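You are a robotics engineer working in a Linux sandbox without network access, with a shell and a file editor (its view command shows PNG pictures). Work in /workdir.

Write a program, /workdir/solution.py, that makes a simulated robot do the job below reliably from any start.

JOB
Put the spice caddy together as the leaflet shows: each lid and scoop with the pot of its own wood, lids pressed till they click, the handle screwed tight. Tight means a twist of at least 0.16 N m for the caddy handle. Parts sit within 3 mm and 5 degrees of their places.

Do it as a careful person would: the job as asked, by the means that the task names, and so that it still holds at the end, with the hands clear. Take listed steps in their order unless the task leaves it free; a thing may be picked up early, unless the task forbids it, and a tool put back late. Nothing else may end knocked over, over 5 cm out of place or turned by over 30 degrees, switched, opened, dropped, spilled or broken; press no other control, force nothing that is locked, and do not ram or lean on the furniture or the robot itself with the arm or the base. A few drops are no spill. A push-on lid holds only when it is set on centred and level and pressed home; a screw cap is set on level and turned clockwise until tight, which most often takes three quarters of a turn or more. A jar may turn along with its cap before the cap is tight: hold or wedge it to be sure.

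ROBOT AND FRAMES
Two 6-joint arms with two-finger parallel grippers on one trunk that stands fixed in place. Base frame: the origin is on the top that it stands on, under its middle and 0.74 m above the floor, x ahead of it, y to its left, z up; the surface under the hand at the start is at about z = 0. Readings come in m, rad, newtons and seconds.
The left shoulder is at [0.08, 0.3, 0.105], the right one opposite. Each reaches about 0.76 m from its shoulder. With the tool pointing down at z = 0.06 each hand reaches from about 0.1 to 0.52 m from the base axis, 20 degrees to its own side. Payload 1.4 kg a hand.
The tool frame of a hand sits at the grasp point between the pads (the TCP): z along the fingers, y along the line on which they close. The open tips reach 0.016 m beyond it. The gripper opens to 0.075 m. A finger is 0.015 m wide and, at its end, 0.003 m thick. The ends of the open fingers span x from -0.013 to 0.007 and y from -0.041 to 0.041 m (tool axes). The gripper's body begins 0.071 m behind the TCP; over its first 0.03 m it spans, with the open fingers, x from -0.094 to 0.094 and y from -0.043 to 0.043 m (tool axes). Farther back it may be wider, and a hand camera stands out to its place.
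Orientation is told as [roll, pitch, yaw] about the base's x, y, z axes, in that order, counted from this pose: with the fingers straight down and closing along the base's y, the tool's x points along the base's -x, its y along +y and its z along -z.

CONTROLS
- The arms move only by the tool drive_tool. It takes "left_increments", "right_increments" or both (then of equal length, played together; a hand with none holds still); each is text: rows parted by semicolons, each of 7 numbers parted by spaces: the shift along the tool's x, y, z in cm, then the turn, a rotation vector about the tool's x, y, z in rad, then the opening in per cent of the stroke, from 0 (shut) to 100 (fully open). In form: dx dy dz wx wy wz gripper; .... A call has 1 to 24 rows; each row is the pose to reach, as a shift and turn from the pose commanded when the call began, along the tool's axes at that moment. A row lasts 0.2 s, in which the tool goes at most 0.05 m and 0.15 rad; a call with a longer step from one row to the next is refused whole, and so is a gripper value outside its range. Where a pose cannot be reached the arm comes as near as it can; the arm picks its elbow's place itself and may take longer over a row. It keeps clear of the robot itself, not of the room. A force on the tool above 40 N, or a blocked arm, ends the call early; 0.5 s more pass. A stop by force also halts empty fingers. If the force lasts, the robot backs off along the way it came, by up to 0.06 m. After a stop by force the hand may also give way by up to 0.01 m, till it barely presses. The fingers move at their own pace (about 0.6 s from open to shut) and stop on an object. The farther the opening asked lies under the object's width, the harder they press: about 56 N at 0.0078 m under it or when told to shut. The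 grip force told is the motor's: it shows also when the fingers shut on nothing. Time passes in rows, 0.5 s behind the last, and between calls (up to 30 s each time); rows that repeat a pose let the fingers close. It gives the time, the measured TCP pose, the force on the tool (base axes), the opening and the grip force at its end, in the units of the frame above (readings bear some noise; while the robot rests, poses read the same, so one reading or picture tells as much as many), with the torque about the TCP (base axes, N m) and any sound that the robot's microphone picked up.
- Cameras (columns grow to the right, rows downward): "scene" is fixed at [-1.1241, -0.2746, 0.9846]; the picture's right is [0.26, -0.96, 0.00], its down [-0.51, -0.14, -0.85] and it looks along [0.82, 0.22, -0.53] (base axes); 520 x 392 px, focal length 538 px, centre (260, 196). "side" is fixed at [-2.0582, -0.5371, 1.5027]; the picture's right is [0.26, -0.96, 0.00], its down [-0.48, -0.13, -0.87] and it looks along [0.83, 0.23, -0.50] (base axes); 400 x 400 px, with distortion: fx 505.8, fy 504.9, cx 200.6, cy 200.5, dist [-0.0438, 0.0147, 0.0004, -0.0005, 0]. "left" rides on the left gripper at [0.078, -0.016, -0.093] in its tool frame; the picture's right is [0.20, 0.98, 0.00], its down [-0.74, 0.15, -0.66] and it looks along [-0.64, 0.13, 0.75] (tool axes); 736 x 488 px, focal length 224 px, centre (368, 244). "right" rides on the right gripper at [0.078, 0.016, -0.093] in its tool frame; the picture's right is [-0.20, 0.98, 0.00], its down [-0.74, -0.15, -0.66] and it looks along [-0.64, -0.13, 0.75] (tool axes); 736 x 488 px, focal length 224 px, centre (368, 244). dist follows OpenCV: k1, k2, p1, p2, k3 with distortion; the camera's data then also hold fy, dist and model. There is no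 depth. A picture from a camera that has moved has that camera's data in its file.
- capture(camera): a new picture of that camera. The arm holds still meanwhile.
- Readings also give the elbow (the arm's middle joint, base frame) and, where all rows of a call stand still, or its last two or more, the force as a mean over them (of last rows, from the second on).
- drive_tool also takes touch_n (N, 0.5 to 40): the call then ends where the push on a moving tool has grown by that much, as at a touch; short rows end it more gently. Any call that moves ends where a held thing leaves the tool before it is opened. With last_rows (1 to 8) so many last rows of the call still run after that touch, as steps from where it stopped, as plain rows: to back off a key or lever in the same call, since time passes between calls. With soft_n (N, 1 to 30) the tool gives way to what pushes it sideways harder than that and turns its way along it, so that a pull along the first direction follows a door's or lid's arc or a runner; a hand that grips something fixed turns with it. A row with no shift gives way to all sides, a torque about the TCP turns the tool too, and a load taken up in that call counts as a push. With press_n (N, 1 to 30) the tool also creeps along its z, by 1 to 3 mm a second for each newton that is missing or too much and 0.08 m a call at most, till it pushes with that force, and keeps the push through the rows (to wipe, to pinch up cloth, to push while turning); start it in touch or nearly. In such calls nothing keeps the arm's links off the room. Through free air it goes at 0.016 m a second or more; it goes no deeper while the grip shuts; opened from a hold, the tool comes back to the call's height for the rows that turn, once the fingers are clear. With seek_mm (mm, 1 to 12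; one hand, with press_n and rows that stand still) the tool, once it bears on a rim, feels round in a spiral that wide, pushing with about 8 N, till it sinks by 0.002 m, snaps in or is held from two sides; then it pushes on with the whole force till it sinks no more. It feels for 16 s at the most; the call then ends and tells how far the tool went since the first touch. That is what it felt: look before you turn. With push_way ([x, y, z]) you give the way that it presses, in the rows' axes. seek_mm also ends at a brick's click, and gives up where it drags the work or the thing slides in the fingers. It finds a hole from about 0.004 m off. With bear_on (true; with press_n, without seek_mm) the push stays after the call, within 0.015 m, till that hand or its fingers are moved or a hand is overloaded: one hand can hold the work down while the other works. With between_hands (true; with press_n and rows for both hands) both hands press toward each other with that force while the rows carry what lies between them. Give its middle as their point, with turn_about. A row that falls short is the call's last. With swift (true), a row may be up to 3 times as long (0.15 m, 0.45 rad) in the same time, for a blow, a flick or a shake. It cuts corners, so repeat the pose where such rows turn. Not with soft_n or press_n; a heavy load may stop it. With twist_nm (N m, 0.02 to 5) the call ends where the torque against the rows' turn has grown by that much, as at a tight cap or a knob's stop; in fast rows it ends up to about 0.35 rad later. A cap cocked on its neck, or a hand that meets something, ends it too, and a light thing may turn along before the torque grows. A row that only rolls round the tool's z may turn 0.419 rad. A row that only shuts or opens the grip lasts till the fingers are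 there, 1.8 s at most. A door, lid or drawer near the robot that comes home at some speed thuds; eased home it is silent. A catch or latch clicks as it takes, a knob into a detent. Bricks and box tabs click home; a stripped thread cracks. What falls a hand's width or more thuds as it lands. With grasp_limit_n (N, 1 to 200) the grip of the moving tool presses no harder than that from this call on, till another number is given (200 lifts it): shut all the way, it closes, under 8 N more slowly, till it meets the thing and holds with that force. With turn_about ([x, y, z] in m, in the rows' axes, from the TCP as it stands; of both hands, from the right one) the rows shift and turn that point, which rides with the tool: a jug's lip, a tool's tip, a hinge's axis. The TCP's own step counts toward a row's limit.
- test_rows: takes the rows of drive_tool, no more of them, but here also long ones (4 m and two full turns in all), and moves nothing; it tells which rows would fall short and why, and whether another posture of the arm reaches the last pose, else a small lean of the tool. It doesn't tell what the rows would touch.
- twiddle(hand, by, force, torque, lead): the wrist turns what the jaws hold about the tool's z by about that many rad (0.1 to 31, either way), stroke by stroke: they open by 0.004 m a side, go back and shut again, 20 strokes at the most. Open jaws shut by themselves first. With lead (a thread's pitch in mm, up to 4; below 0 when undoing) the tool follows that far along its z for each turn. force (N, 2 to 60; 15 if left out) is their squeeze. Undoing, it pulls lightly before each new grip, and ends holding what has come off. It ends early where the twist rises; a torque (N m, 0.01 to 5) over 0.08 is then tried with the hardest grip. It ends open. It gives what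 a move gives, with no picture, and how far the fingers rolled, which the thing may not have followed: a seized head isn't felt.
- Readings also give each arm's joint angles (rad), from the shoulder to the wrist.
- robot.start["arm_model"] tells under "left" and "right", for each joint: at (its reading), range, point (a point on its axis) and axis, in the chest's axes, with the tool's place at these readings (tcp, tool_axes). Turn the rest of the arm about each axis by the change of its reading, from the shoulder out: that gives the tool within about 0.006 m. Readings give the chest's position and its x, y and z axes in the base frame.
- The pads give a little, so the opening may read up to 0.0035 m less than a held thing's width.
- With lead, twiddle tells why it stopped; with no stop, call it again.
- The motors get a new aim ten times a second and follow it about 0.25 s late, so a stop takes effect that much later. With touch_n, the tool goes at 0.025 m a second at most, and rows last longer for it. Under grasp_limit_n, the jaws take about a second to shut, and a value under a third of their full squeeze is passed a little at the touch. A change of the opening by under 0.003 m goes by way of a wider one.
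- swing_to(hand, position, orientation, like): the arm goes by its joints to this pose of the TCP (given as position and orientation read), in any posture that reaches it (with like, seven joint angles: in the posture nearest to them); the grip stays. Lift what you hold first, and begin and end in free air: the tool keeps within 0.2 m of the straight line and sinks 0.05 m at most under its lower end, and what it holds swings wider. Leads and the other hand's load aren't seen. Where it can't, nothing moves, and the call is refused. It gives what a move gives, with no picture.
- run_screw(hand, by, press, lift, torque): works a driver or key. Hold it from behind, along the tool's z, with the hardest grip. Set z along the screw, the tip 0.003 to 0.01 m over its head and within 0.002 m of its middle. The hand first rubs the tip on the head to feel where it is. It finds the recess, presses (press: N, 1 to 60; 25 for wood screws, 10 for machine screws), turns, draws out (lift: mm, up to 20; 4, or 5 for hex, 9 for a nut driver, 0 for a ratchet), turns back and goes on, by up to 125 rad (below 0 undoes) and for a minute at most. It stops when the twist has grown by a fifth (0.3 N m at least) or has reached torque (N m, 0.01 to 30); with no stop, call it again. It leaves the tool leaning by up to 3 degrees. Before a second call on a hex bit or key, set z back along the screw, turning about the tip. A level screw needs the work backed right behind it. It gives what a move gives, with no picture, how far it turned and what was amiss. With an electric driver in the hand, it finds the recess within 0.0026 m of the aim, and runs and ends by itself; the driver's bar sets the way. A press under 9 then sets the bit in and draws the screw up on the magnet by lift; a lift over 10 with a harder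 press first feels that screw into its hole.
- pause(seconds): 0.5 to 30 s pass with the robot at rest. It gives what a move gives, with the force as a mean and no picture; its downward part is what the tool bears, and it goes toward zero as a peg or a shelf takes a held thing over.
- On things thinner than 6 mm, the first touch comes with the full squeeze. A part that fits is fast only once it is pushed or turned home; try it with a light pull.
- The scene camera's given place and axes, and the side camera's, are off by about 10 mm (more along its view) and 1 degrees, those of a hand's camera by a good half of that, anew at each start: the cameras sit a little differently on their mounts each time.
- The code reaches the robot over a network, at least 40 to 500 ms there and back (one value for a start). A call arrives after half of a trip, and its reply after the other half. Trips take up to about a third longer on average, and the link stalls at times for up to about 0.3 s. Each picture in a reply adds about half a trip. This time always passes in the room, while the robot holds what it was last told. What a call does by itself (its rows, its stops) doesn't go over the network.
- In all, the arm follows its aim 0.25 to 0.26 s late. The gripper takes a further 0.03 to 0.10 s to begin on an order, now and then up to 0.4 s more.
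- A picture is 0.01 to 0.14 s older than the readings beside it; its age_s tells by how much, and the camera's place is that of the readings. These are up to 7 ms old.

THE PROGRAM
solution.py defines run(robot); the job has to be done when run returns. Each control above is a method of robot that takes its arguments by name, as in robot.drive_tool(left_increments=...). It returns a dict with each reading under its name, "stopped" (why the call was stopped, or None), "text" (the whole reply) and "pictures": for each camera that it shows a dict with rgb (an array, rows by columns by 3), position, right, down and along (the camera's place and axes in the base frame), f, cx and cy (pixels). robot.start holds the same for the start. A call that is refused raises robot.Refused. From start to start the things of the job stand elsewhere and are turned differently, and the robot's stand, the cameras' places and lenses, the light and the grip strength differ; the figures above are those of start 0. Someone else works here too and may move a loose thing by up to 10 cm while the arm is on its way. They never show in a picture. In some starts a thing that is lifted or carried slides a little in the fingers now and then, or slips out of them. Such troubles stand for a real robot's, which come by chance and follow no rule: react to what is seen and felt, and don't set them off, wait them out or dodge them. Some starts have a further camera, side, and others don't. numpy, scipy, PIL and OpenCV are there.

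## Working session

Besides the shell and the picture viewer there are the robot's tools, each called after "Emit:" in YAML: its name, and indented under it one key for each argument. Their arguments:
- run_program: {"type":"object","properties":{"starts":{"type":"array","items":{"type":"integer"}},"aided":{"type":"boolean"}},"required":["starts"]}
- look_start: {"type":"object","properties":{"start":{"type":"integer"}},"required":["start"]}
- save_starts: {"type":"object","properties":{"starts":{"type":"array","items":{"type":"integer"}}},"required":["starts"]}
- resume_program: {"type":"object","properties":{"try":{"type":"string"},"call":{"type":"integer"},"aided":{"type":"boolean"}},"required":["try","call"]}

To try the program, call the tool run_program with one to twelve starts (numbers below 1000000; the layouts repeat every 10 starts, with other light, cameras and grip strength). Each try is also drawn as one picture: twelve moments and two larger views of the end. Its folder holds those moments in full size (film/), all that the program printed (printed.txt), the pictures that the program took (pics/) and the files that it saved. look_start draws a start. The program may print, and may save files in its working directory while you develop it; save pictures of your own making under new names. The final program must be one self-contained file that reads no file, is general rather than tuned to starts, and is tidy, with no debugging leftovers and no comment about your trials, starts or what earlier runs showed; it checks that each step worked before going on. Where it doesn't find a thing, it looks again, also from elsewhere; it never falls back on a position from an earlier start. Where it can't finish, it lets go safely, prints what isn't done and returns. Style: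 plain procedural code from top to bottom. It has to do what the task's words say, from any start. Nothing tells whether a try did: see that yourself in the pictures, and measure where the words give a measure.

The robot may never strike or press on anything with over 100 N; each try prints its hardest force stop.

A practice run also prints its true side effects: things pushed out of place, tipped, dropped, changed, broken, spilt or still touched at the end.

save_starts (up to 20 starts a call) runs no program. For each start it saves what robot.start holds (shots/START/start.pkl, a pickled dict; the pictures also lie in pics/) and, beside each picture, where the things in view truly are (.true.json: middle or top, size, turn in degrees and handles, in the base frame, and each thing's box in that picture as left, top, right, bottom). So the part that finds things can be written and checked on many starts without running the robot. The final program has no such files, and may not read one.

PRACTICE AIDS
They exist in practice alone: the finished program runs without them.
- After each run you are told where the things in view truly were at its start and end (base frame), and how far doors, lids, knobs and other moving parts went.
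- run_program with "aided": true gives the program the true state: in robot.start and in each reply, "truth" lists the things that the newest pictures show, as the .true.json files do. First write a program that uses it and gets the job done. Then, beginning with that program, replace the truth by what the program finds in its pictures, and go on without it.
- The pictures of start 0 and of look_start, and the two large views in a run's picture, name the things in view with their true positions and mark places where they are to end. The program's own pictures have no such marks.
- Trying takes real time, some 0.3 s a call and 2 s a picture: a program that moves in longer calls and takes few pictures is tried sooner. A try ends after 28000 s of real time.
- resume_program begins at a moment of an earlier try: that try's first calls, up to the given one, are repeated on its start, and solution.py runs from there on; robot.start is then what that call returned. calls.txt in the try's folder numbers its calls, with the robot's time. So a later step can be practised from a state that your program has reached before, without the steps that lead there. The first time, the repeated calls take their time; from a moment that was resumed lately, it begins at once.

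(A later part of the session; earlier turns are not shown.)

View /workdir/pics/m0.png

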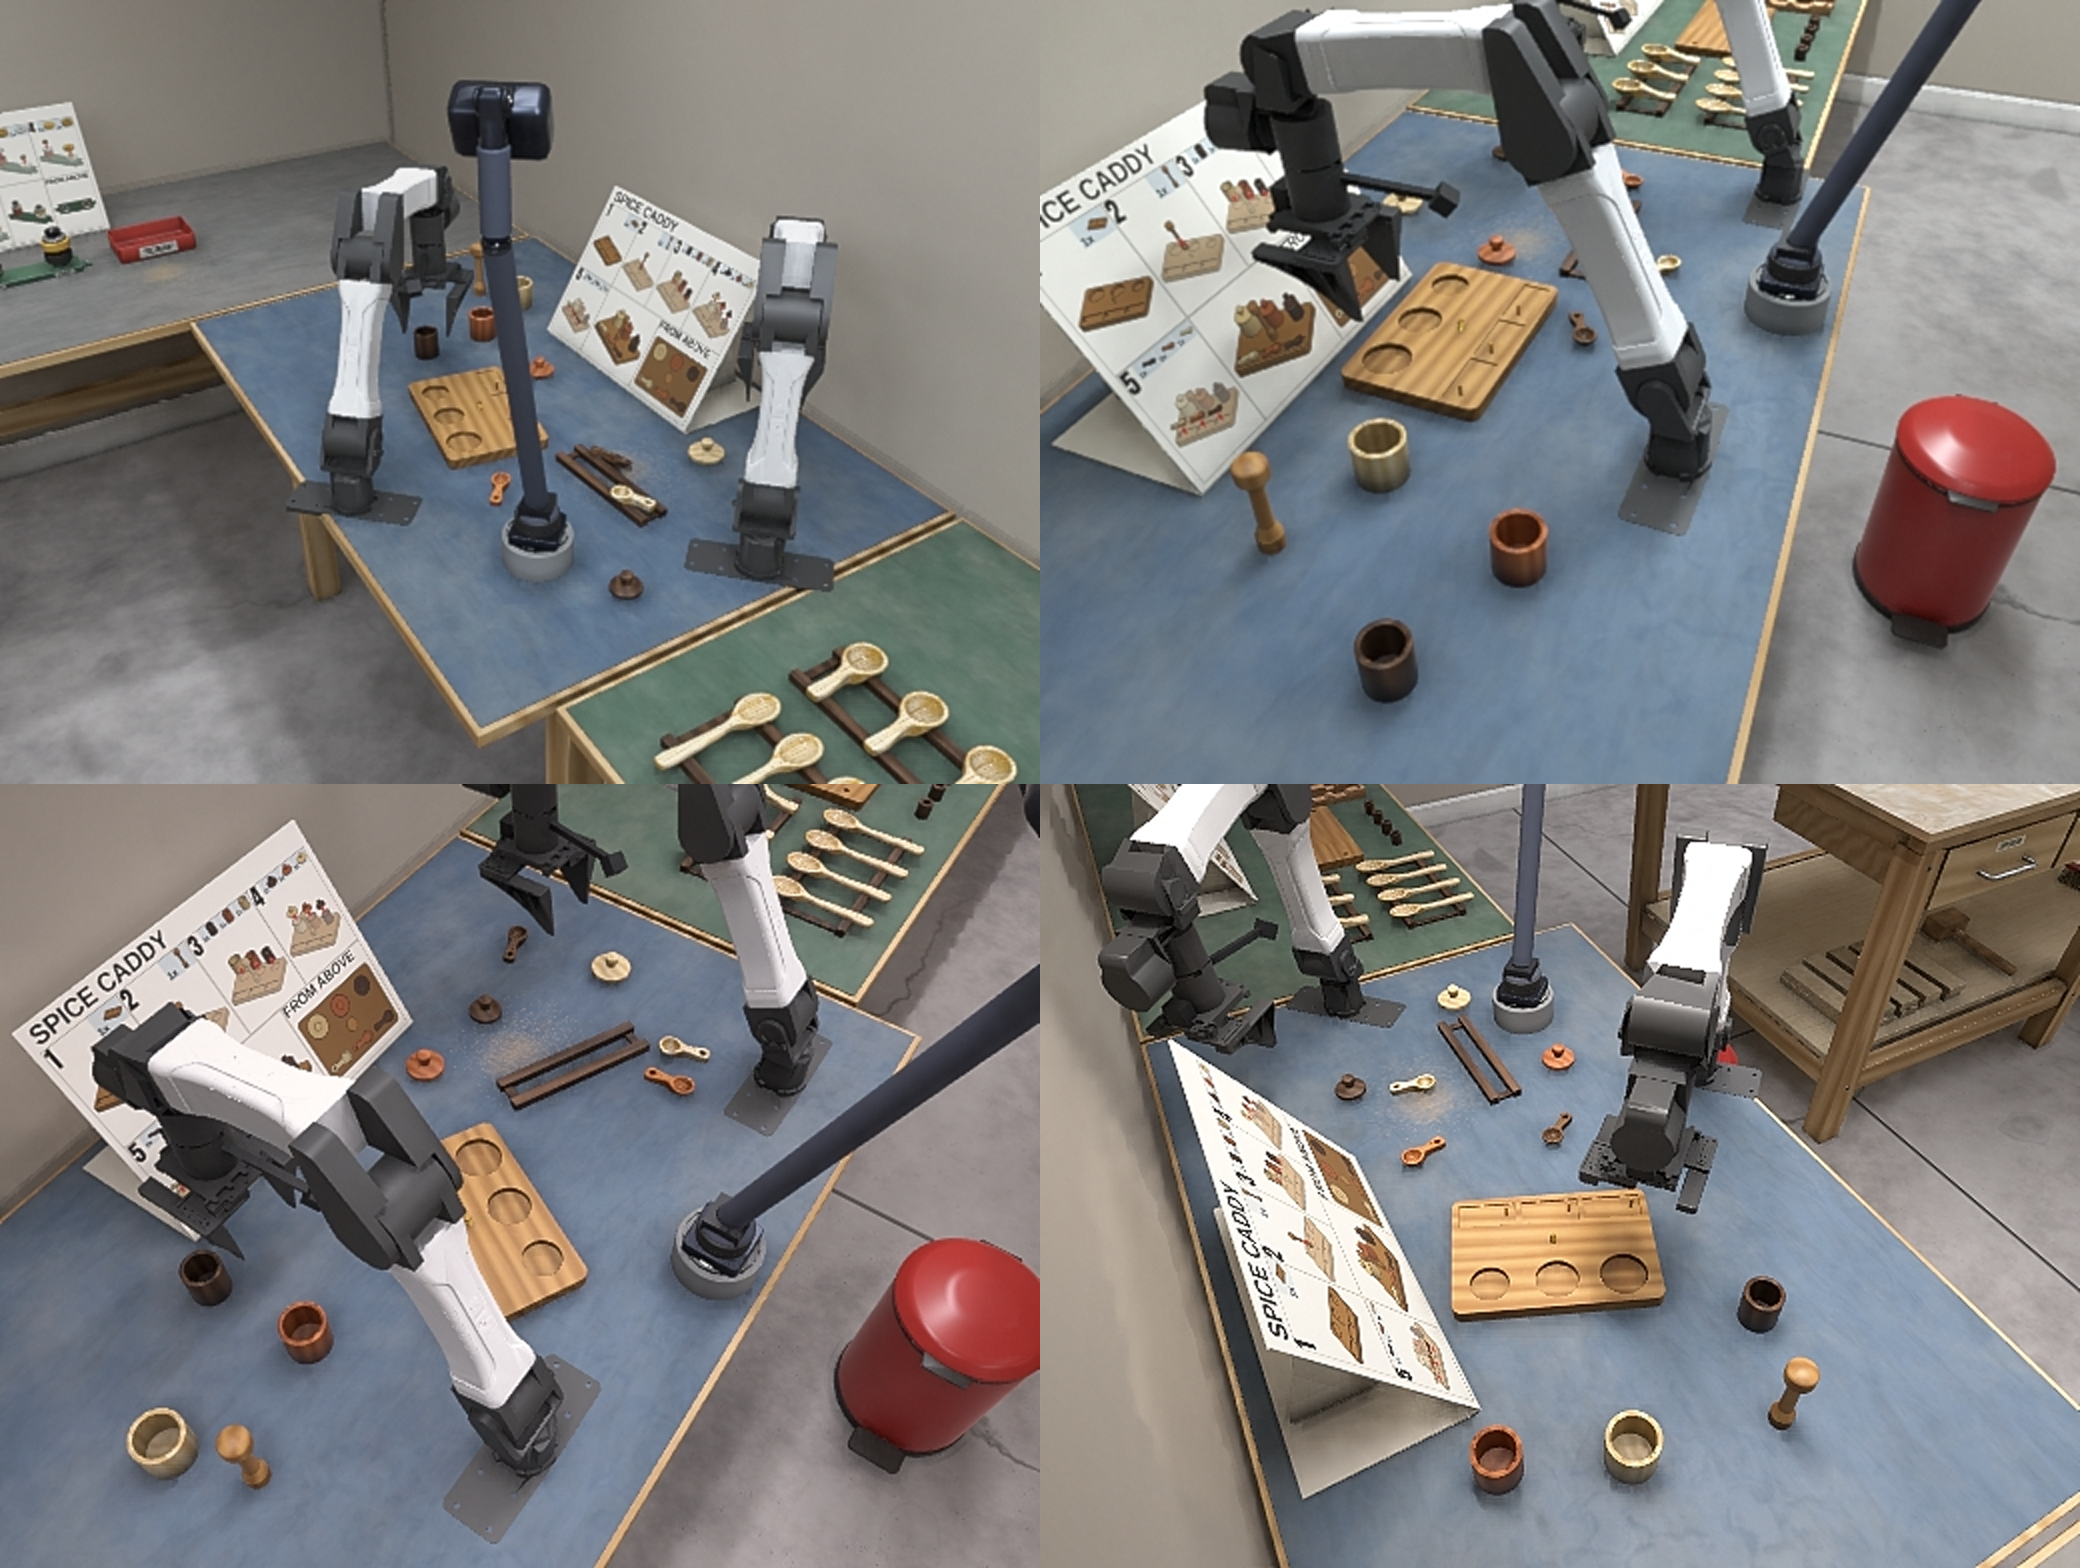

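View /workdir/pics/m1.png

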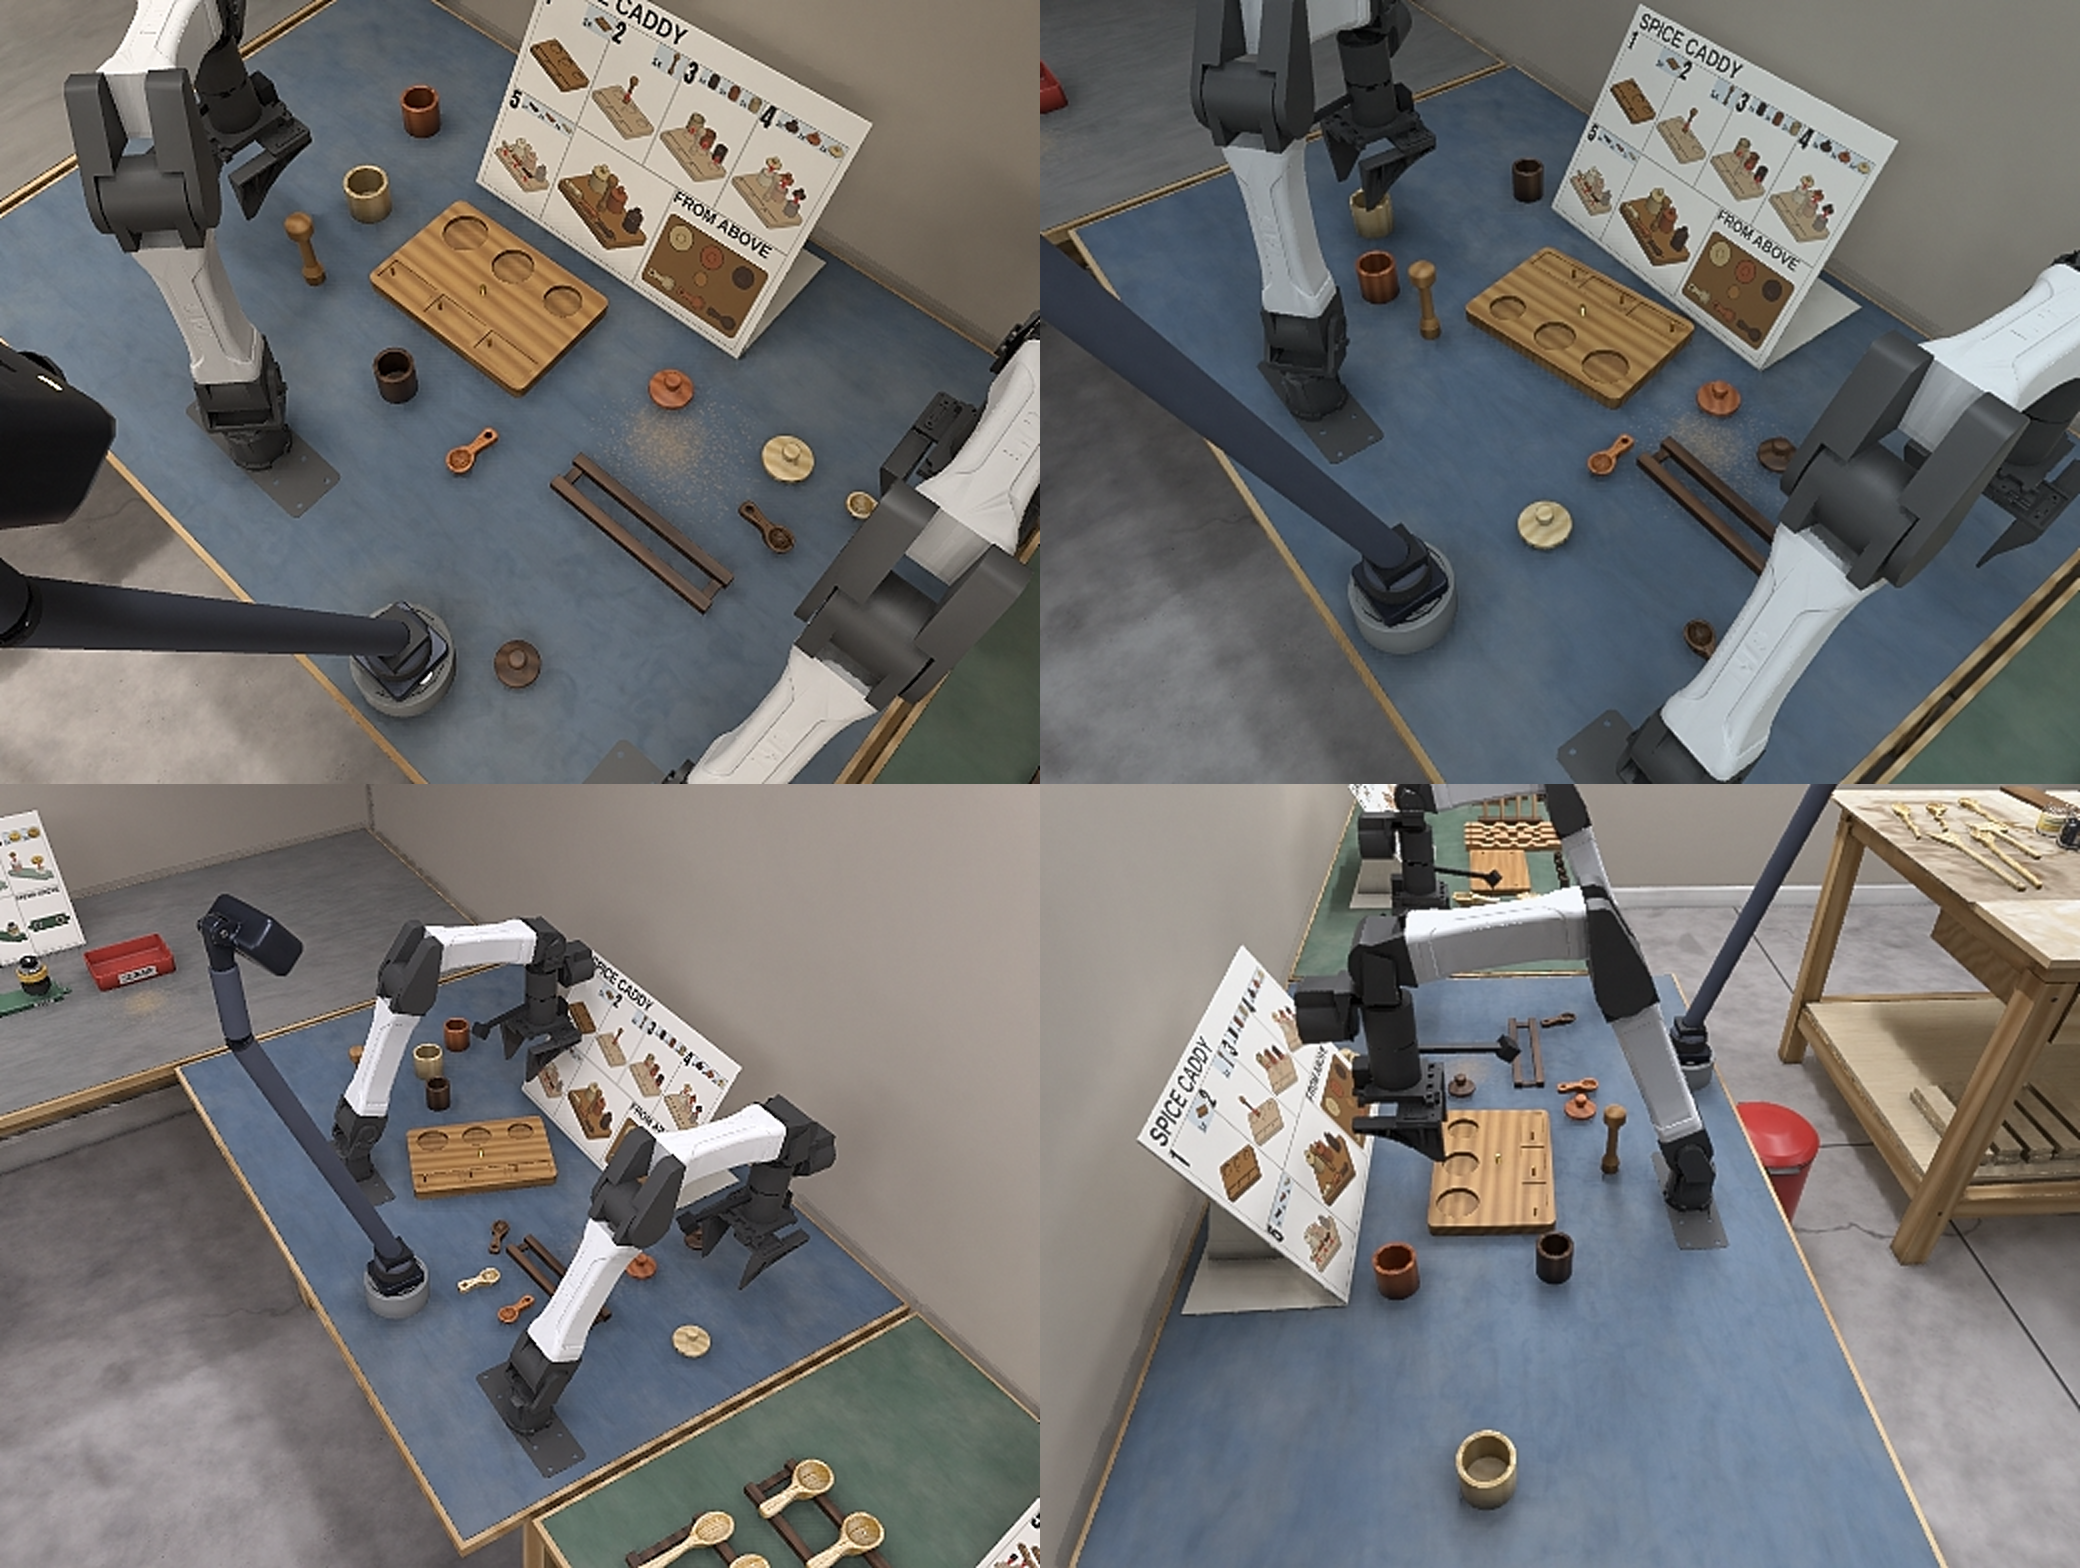

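View /workdir/pics/m2.png

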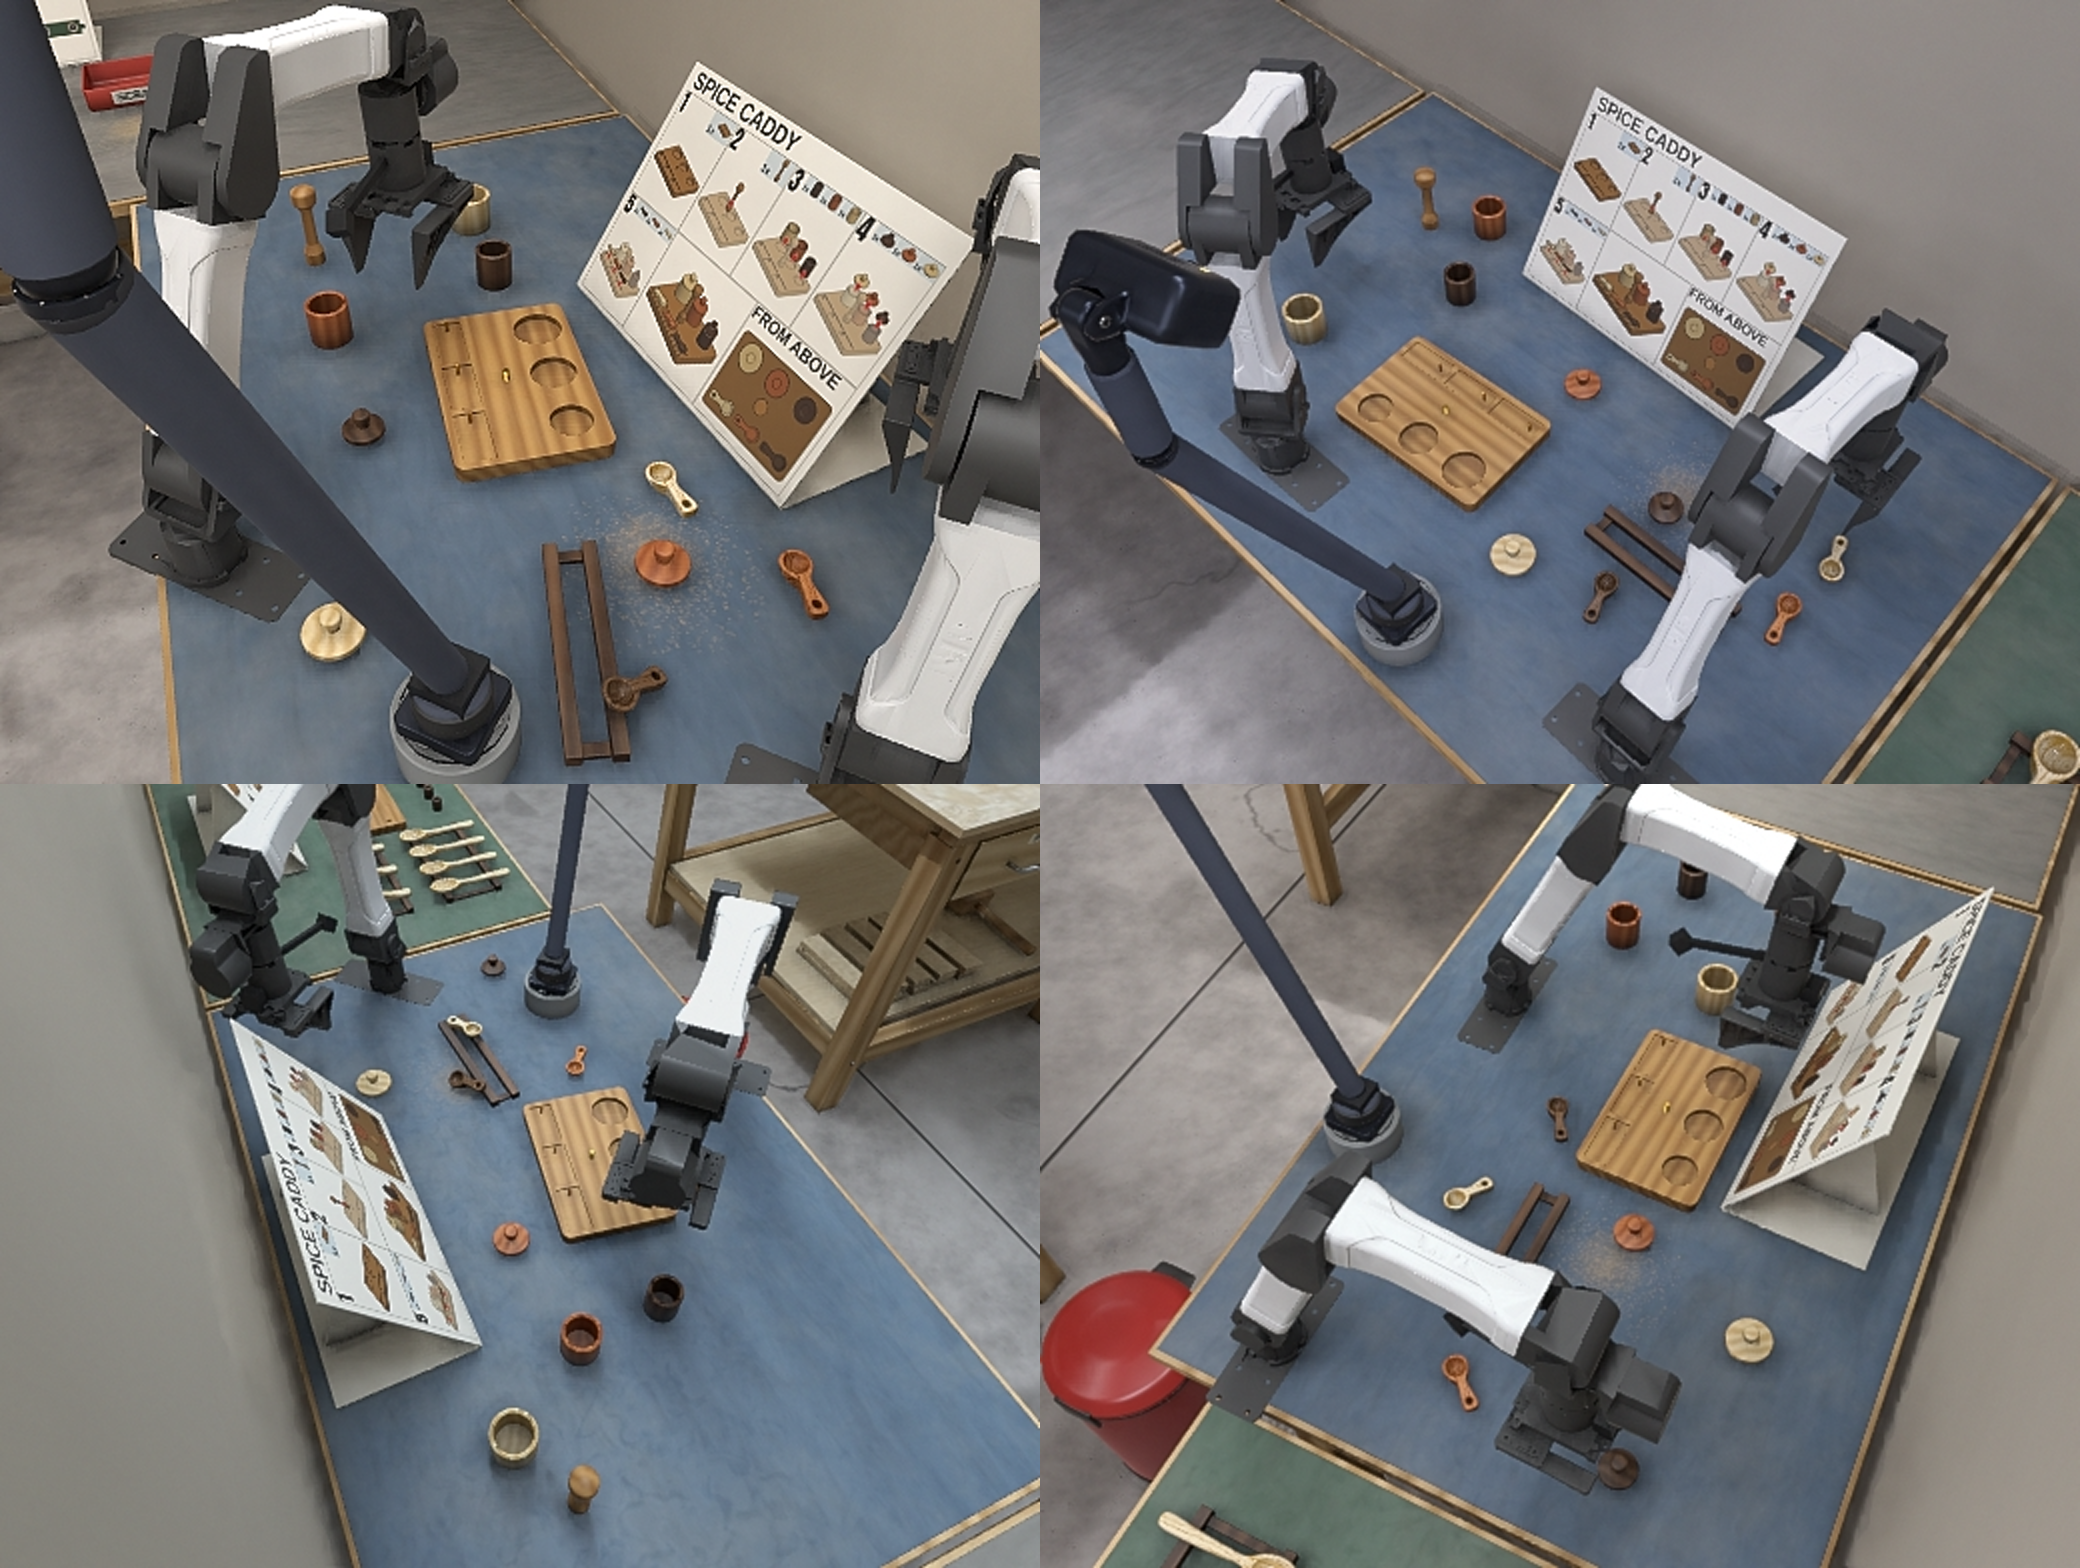

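```bash
cd /workdir; python3 -c "
import pickle,cv2,numpy as np
ims=[]
for s in [1,2,6,7]:
    d=pickle.load(open(f'shots/{s}/start.pkl','rb'))
    im=d['pictures']['left']['rgb'][::-1,::-1,::-1]
    ims.append(cv2.resize(im,None,fx=1.4,fy=1.4,interpolation=cv2.INTER_CUBIC))
cv2.imwrite(f'pics/m0.png',np.vstack([np.hstack(ims[:2]),np.hstack(ims[2:])]))
"
```

```text
(no output)
```

View /workdir/pics/m0.png

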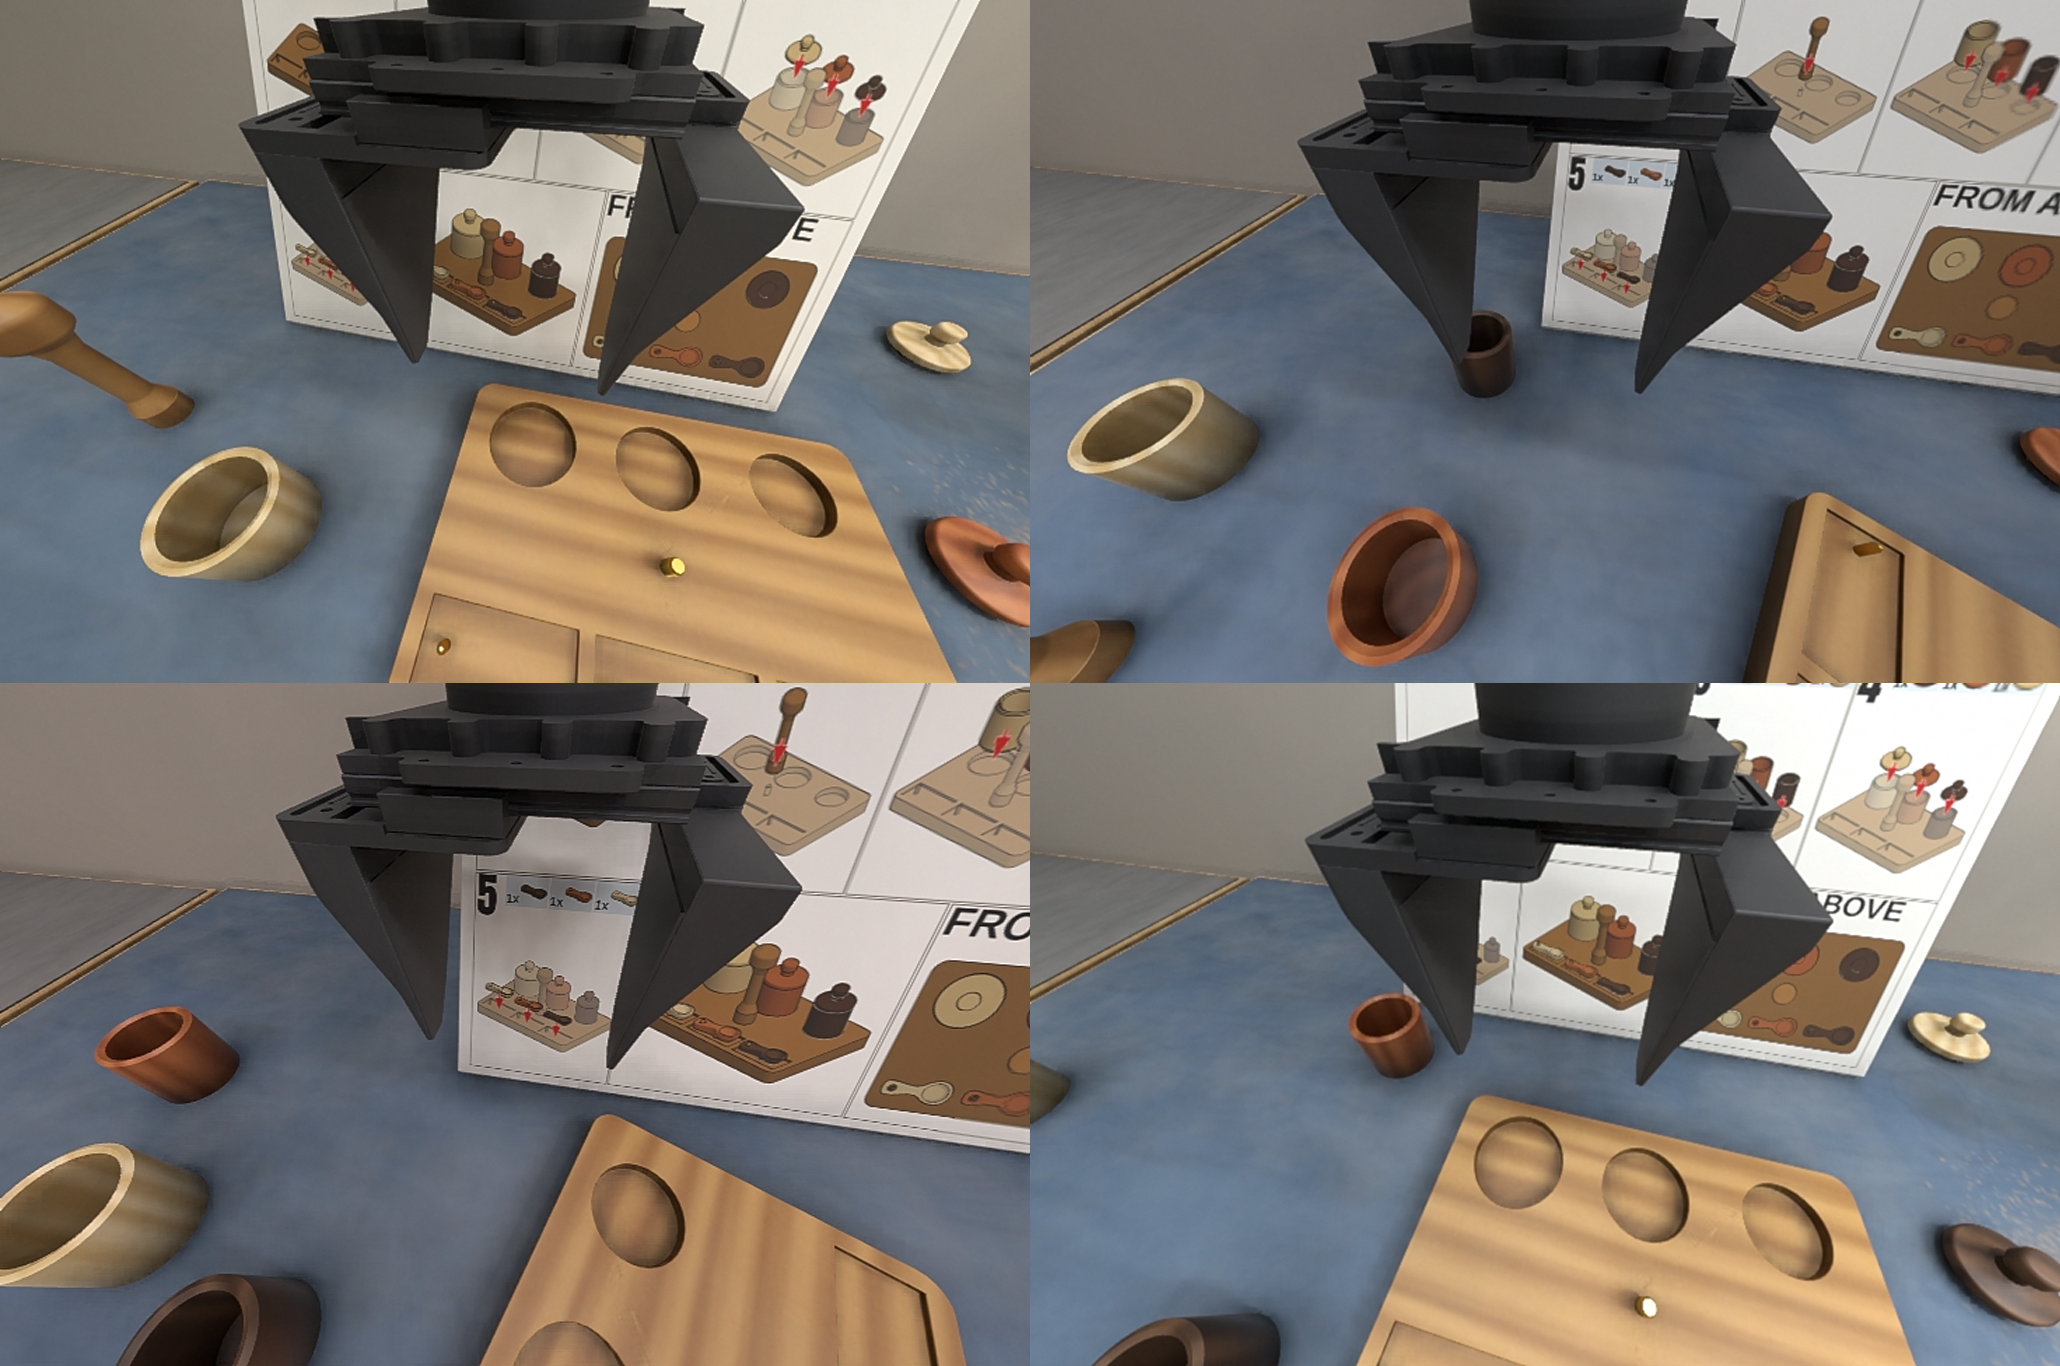

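Emit:
look_start:
  start: 4

```text
time_s: 0.0
left_position: [0.2189, 0.5127, 0.1269]
left_orientation: [0.004, -0.002, 0.002]
left_ft_force: [0.1, 0.0, -1.2]
left_torque: [0.0, 0.01, 0.03]
left_opening: 0.0749
left_finger_force: 0.0
left_joint angles: [-0.808, 0.079, 0.0, 1.737, 1.323, 1.573, -0.806]
left_elbow: [0.0895, 0.3301, 0.3679]
right_position: [0.3969, -0.2962, 0.1245]
right_orientation: [0.007, 0.014, -0.003]
right_ft_force: [0.3, -0.1, -0.5]
right_torque: [0.02, 0.05, 0.0]
right_opening: 0.0751
right_finger_force: 0.1
right_joint angles: [0.007, 0.442, 0.0, 1.288, 1.426, 1.564, 0.01]
right_elbow: [0.193, -0.2996, 0.3433]
chest position: [-0.0001, -0.0001, 0.1049]
chest axes: [[1.0, 0.0, 0.0], [0.0, 1.0, 0.0], [0.0, 0.0, 1.0]]
pictures: runs/002_start4/pics/000_scene.png, runs/002_start4/pics/000_right.png, runs/002_start4/pics/000_left.png, runs/002_start4/pics/000_side.png
```

```bash
mkdir -p /workdir/dev; cd /workdir; cat > solution.py <<'EOF'
import numpy as np, os, pickle, sys, time
from scipy.spatial.transform import Rotation as Ro
R0=np.diag([-1.,1,-1])
def pose(r,h): return np.array(r[h+'_position']), Ro.from_euler('xyz',r[h+'_orientation']).as_matrix()@R0
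def run(robot):
    print(os.getcwd(), os.listdir('.'), sys.path, os.path.exists('/workdir/dev'))
    print(dir(robot))
    print(robot.start.get('truth'))
    log=[]
    def show(r,t):
        print('--',t); print(r['text']); print(list(r.keys()), list(r.get('pictures',{}))); log.append((t,r))
    r=robot.drive_tool(left_increments='0 0 -2 0 0 0 100;0 0 -4 0 0 0 100'); show(r,'up')
    r=robot.pause(seconds=1); show(r,'pause')
    r=robot.test_rows(left_increments='0 0 -2 0 0 0 100;-40 0 -4 0 0 0 100'); show(r,'test')
    for g in (100,75,50,25,0):
        r=robot.drive_tool(left_increments=f'0 0 0 0 0 0 {g}',right_increments=f'0 0 0 0 0 0 {g}'); show(r,'g%d'%g)
        r=robot.capture(camera='left'); log.append(('capl',r))
        r=robot.capture(camera='right'); log.append(('capr',r))
    show(r,'cap')
    r=robot.swing_to(hand='left',position=[0.38,0.25,0.15],orientation=[0,0,0]); show(r,'swing')
    r=robot.capture(camera='left'); show(r,'cap')
    pickle.dump(log,open('log.pkl','wb'))
EOF
```

```text
(no output)
```

Emit:
run_program:
  starts: [4]
  aided: true

```text
start 4: the program ran to its end; ended at 20 s after 20 calls; force stops 0; side effects: none; picture: runs/003_start4/film.png
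truly, at the start (base frame, m): caddy board middle [0.378, 0.251, 0.017], turned -88.0 degrees; ash spice pot middle [0.379, 0.466, 0.025], turned 27.0 degrees; ash spice scoop middle [0.455, -0.253, 0.007], turned 118.0 degrees; cherry spice pot middle [0.529, 0.523, 0.025], turned -146.0 degrees; cherry spice scoop middle [0.213, 0.116, 0.007], turned 179.0 degrees; walnut spice pot middle [0.216, 0.24, 0.025], turned -170.0 degrees; walnut spice scoop middle [0.359, -0.176, 0.007], turned -99.0 degrees; ash pot lid middle [0.44, -0.147, 0.016], turned 146.0 degrees; cherry pot lid middle [0.424, 0.003, 0.016], turned -40.0 degrees; walnut pot lid middle [0.075, -0.082, 0.016], turned -30.0 degrees; caddy handle middle [0.254, 0.432, 0.056], turned 166.0 degrees; oiled scoop middle [0.341, -0.543, 0.024], turned 0.0 degrees; scoop rest middle [0.266, -0.08, 0.007], turned -90.0 degrees; oiled spoon middle [0.158, -0.531, 0.02], turned 0.0 degrees; oiled scoop middle [0.341, -0.634, 0.024], turned 0.0 degrees; oiled scoop rest middle [0.336, -0.635, 0.007], turned -90.0 degrees
truly, at the end (base frame, m): caddy board middle [0.378, 0.251, 0.017], turned -88.0 degrees; ash spice pot middle [0.379, 0.466, 0.025], turned 27.0 degrees; ash spice scoop middle [0.455, -0.253, 0.007], turned 118.0 degrees; cherry spice pot middle [0.529, 0.523, 0.025], turned -146.0 degrees; cherry spice scoop middle [0.213, 0.116, 0.007], turned 179.0 degrees; walnut spice pot middle [0.216, 0.24, 0.025], turned -170.0 degrees; walnut spice scoop middle [0.359, -0.176, 0.007], turned -99.0 degrees; ash pot lid middle [0.44, -0.147, 0.016], turned 146.0 degrees; cherry pot lid middle [0.424, 0.003, 0.016], turned -40.0 degrees; walnut pot lid middle [0.075, -0.082, 0.016], turned -30.0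 degrees; caddy handle middle [0.254, 0.432, 0.056], turned 166.0 degrees; leaflet middle [0.602, 0.185, 0.133], turned -89.0 degrees; oiled scoop middle [0.341, -0.543, 0.024], turned 0.0 degrees; scoop rest middle [0.266, -0.08, 0.007], turned -90.0 degrees; oiled spoon middle [0.158, -0.531, 0.02], turned 0.0 degrees; oiled scoop middle [0.341, -0.634, 0.024], turned 0.0 degrees
eft_opening: 0.0001
left_finger_force: 46.1
left_joint angles: [-0.806, 0.087, 0.0, 1.567, 1.48, 1.573, -0.805]
left_elbow: [0.0915, 0.3298, 0.3687]
right_position: [0.3969, -0.2959, 0.1244]
right_orientation: [0.007, 0.014, -0.002]
right_ft_force: [-0.3, -0.1, 0.1]
right_mean force: [0.17, 0.08, -0.15]
right_torque: [-0.01, 0.01, 0.03]
right_opening: 0.0001
right_finger_force: 46.5
right_joint angles: [0.009, 0.442, 0.0, 1.288, 1.426, 1.564, 0.01]
right_elbow: [0.193, -0.2996, 0.3433]
left joints allow a turn about the tool's z of: [1.222, -2.967]
right joints allow a turn about the tool's z of: [2.094, -2.094]
chest position: [-0.0001, -0.0001, 0.1049]
chest axes: [[1.0, 0.0, 0.0], [0.0, 1.0, 0.0], [0.0, 0.0, 1.0]]
['stopped', 'text', 'time_s', 'left_position', 'left_orientation', 'left_ft_force', 'left_mean force', 'left_torque', 'left_opening', 'left_finger_force', 'left_joint angles', 'left_elbow', 'right_position', 'right_orientation', 'right_ft_force', 'right_mean force', 'right_torque', 'right_opening', 'right_finger_force', 'right_joint angles', 'right_elbow', "left joints allow a turn about the tool's z of", "right joints allow a turn about the tool's z of", 'chest position', 'chest axes', 'truth', 'pictures'] []
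-- cap
taken
['stopped', 'text', 'taken', 'truth', 'pictures'] ['right']
-- swing
time_s: 19.3
left_position: [0.3798, 0.2527, 0.1513]
left_orientation: [-0.005, -0.011, 0.002]
left_ft_force: [-1.9, 1.0, -0.2]
left_torque: [0.02, -0.05, -0.03]
left_opening: 0.0001
left_finger_force: 45.0
left_joint angles: [0.127, 0.37, 0.0, 1.279, 1.482, 1.567, 0.129]
left_elbow: [0.1751, 0.2853, 0.3479]
right_position: [0.3969, -0.2959, 0.1244]
right_orientation: [0.007, 0.014, -0.002]
right_ft_force: [-0.5, -0.1, -0.9]
right_torque: [0.0, 0.0, -0.02]
right_opening: 0.0001
right_finger_force: 45.8
right_joint angles: [0.009, 0.442, 0.0, 1.288, 1.426, 1.564, 0.01]
right_elbow: [0.193, -0.2996, 0.3433]
chest position: [-0.0001, -0.0001, 0.1049]
chest axes: [[1.0, -0.0001, 0.0], [0.0001, 1.0, 0.0], [0.0, 0.0, 1.0]]
['stopped', 'text', 'time_s', 'left_position', 'left_orientation', 'left_ft_force', 'left_torque', 'left_opening', 'left_finger_force', 'left_joint angles', 'left_elbow', 'right_position', 'right_orientation', 'right_ft_force', 'right_torque', 'right_opening', 'right_finger_force', 'right_joint angles', 'right_elbow', 'chest position', 'chest axes', 'truth', 'pictures'] []
-- cap
taken
['stopped', 'text', 'taken', 'truth', 'pictures'] ['left']
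```

```bash
cd /workdir; ls -R runs/003_start4 | head -60; head -c 5000 runs/003_start4/printed.txt; echo; grep -A8 -e '-- test' runs/003_start4/printed.txt; cat runs/003_start4/calls.txt
```

```text
runs/003_start4:
calls.txt
film
film.png
log.pkl
pics
printed.txt
solution.py

runs/003_start4/film:
00_0s.png
01_0s.png
02_6s.png
03_6s.png
04_6s.png
05_11s.png
06_11s.png
07_17s.png
08_17s.png
09_17s.png
10_20s.png
11_20s.png

runs/003_start4/pics:
000_left.json
000_left.png
000_right.json
000_right.png
000_scene.json
000_scene.png
000_side.json
000_side.png
005_left.json
005_left.png
007_right.json
007_right.png
009_left.json
009_left.png
010_right.json
010_right.png
012_left.json
012_left.png
014_right.json
014_right.png
016_left.json
016_left.png
017_right.json
017_right.png
019_left.json
019_left.png
021_right.json
021_right.png
023_left.json
023_left.png
['Refused', '__class__', '__delattr__', '__dict__', '__dir__', '__doc__', '__eq__', '__firstlineno__', '__format__', '__ge__', '__getattr__', '__getattribute__', '__getstate__', '__gt__', '__hash__', '__init__', '__init_subclass__', '__le__', '__lt__', '__module__', '__ne__', '__new__', '__reduce__', '__reduce_ex__', '__repr__', '__setattr__', '__sizeof__', '__static_attributes__', '__str__', '__subclasshook__', '__weakref__', '_answer', '_n', 'start']
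[{'name': 'caddy board', 'centre': [0.378, 0.251, 0.017], 'size': [0.25, 0.169, 0.034], 'yaw': -88.0, 'tilt': 0, 'foot_top_z': [0.0, 0.034]}, {'name': 'ash spice pot', 'centre': [0.379, 0.466, 0.025], 'size': [0.056, 0.056, 0.05], 'yaw': 27.0, 'tilt': 0, 'foot_top_z': [0.0, 0.05]}, {'name': 'ash spice scoop', 'centre': [0.455, -0.253, 0.007], 'size': [0.069, 0.03, 0.014], 'yaw': 118.0, 'tilt': 0, 'foot_top_z': [0.0, 0.014]}, {'name': 'cherry spice pot', 'centre': [0.529, 0.523, 0.025], 'size': [0.051, 0.051, 0.05], 'yaw': -146.0, 'tilt': 0, 'foot_top_z': [0.0, 0.05]}, {'name': 'cherry spice scoop', 'centre': [0.213, 0.116, 0.007], 'size': [0.069, 0.03, 0.014], 'yaw': 179.0, 'tilt': 0, 'foot_top_z': [0.0, 0.014]}, {'name': 'walnut spice pot', 'centre': [0.216, 0.24, 0.025], 'size': [0.046, 0.046, 0.05], 'yaw': -170.0, 'tilt': 0, 'foot_top_z': [0.0, 0.05]}, {'name': 'walnut spice scoop', 'centre': [0.359, -0.176, 0.007], 'size': [0.069, 0.03, 0.014], 'yaw': -99.0, 'tilt': 0, 'foot_top_z': [0.0, 0.014]}, {'name': 'ash pot lid', 'centre': [0.44, -0.147, 0.016], 'size': [0.056, 0.056, 0.032], 'yaw': 146.0, 'tilt': 0, 'foot_top_z': [0.0, 0.032]}, {'name': 'cherry pot lid', 'centre': [0.424, 0.003, 0.016], 'size': [0.051, 0.051, 0.032], 'yaw': -40.0, 'tilt': 0, 'foot_top_z': [0.0, 0.032]}, {'name': 'walnut pot lid', 'centre': [0.075, -0.082, 0.016], 'size': [0.046, 0.046, 0.032], 'yaw': -30.0, 'tilt': 0, 'foot_top_z': [0.0, 0.032]}, {'name': 'caddy handle', 'centre': [0.254, 0.432, 0.056], 'size': [0.032, 0.032, 0.112], 'yaw': 166.0, 'tilt': 0, 'foot_top_z': [0.0, 0.112]}, {'name': 'oiled scoop', 'centre': [0.341, -0.543, 0.024], 'size': [0.114, 0.049, 0.02], 'yaw': 0.0, 'tilt': 0, 'foot_top_z': [0.014, 0.034]}, {'name': 'scoop rest', 'centre': [0.266, -0.08, 0.007], 'size': [0.21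, 0.051, 0.014], 'yaw': -90.0, 'tilt': 0, 'foot_top_z': [0.0, 0.014]}, {'name': 'oiled spoon', 'centre': [0.158, -0.531, 0.02], 'size': [0.172, 0.04, 0.012], 'yaw': 0.0, 'tilt': 0, 'foot_top_z': [0.014, 0.026]}, {'name': 'oiled scoop', 'centre': [0.341, -0.634, 0.024], 'size': [0.114, 0.049, 0.02], 'yaw': 0.0, 'tilt': 0, 'foot_top_z': [0.014, 0.034]}, {'name': 'oiled scoop rest', 'centre': [0.336, -0.635, 0.007], 'size': [0.27, 0.085, 0.014], 'yaw': -90.0, 'tilt': 0, 'foot_top_z': [0.0, 0.014]}]
-- up
time_s: 1.2
left_position: [0.2188, 0.5117, 0.1665]
left_orientation: [0.007, -0.005, 0.002]
left_ft_force: [-2.9, -1.9, -2.2]
left_torque: [0.0, -0.03, 0.0]
left_opening: 0.0749
left_finger_force: 0.1
left_joint angles: [-0.806, 0.084, 0.0, 1.573, 1.478, 1.573, -0.805]
left_elbow: [0.0901, 0.3283, 0.3666]
right_position: [0.3969, -0.296, 0.1244]
right_orientation: [0.007, 0.014, -0.002]
right_ft_force: [-0.4, 0.1, -0.9]
right_torque: [-0.01, -0.01, -0.04]
right_opening: 0.0751
right_finger_force: 0.1
right_joint angles: [0.007, 0.442, 0.0, 1.288, 1.426, 1.564, 0.01]
right_elbow: [0.193, -0.2996, 0.3433]
left joints allow a turn about the tool's z of: [1.222, -2.967]
chest position: [-0.0001, -0.0001, 0.1049]
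chest axes: [[1.0, 0.0, 0.0], [0.0, 1.0, 0.0], [0.0, 0.0, 1.0]]
['stopped', 'text', 'time_s', 'left_position', 'left_orientation', 'left_ft_force', 'left_torque', 'left_opening', 'left_finger_force', 'left_joint angles', 'left_elbow', 'right_position', 'right_orientation', 'right_ft_force', 'right_torque', 'right_opening', 'right_finger_force', 'right_joint angles', 'right_elbow', "left joints allow a turn about the tool's z of", 'chest position', 'chest axes', 'truth', 'pictures'] []
-- pause
time_s: 3.2
left_position: [0.2189, 0.5119, 0.1666]
left_orientation: [0.007, -0.005, 0.002]
left_ft_force: [-0.6, -1.8, -1.8]
left_mean force: [-1.51, -1.73, -1.61]
left_torque: [0.04, 0.02, 0.04]
left_opening: 0.0749
left_finger_force: 0.1
left_joint angles: [-0.806, 0.084, 0.0, 1.573, 1.477, 1.573, -0.805]
left_elbow: [0.0901, 0.3283, 0.3666]
right_position: [0.3969, -0.296, 0.1244]
right_orientation: [0.007, 0.014, -0.002]
right_ft_force: [0.2, -0.3, 0.0]
right_mean force: [0.16, 0.14, 0.04]
right_torque: [0.02, 0.01, 0.0]
right_opening
-- test
left hand would fall short: row 1, 2 (row 1: joint 4 at its end (1 is at the shoulder); short by 0.008 m and 0.0 rad; no clear posture reaches the last pose from here)
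['stopped', 'text', 'left hand would fall short', 'truth', 'pictures'] []
-- g100
time_s: 4.9
left_position: [0.219, 0.5119, 0.1666]
left_orientation: [0.007, -0.005, 0.002]
left_ft_force: [-1.6, -0.1, -2.4]
left_mean force: [-1.92, -1.45, -1.85]
1 1.2 s drive_tool
2 3.2 s pause
3 3.8 s test_rows
4 4.9 s drive_tool
5 5.3 s capture
6 6.0 s capture
7 7.6 s drive_tool
8 8.0 s capture
9 8.7 s capture
10 10.5 s drive_tool
11 11.0 s capture
12 11.7 s capture
13 13.3 s drive_tool
14 13.8 s capture
15 14.5 s capture
16 16.2 s drive_tool
17 16.6 s capture
18 17.3 s capture
19 19.3 s swing_to
20 19.8 s capture
```

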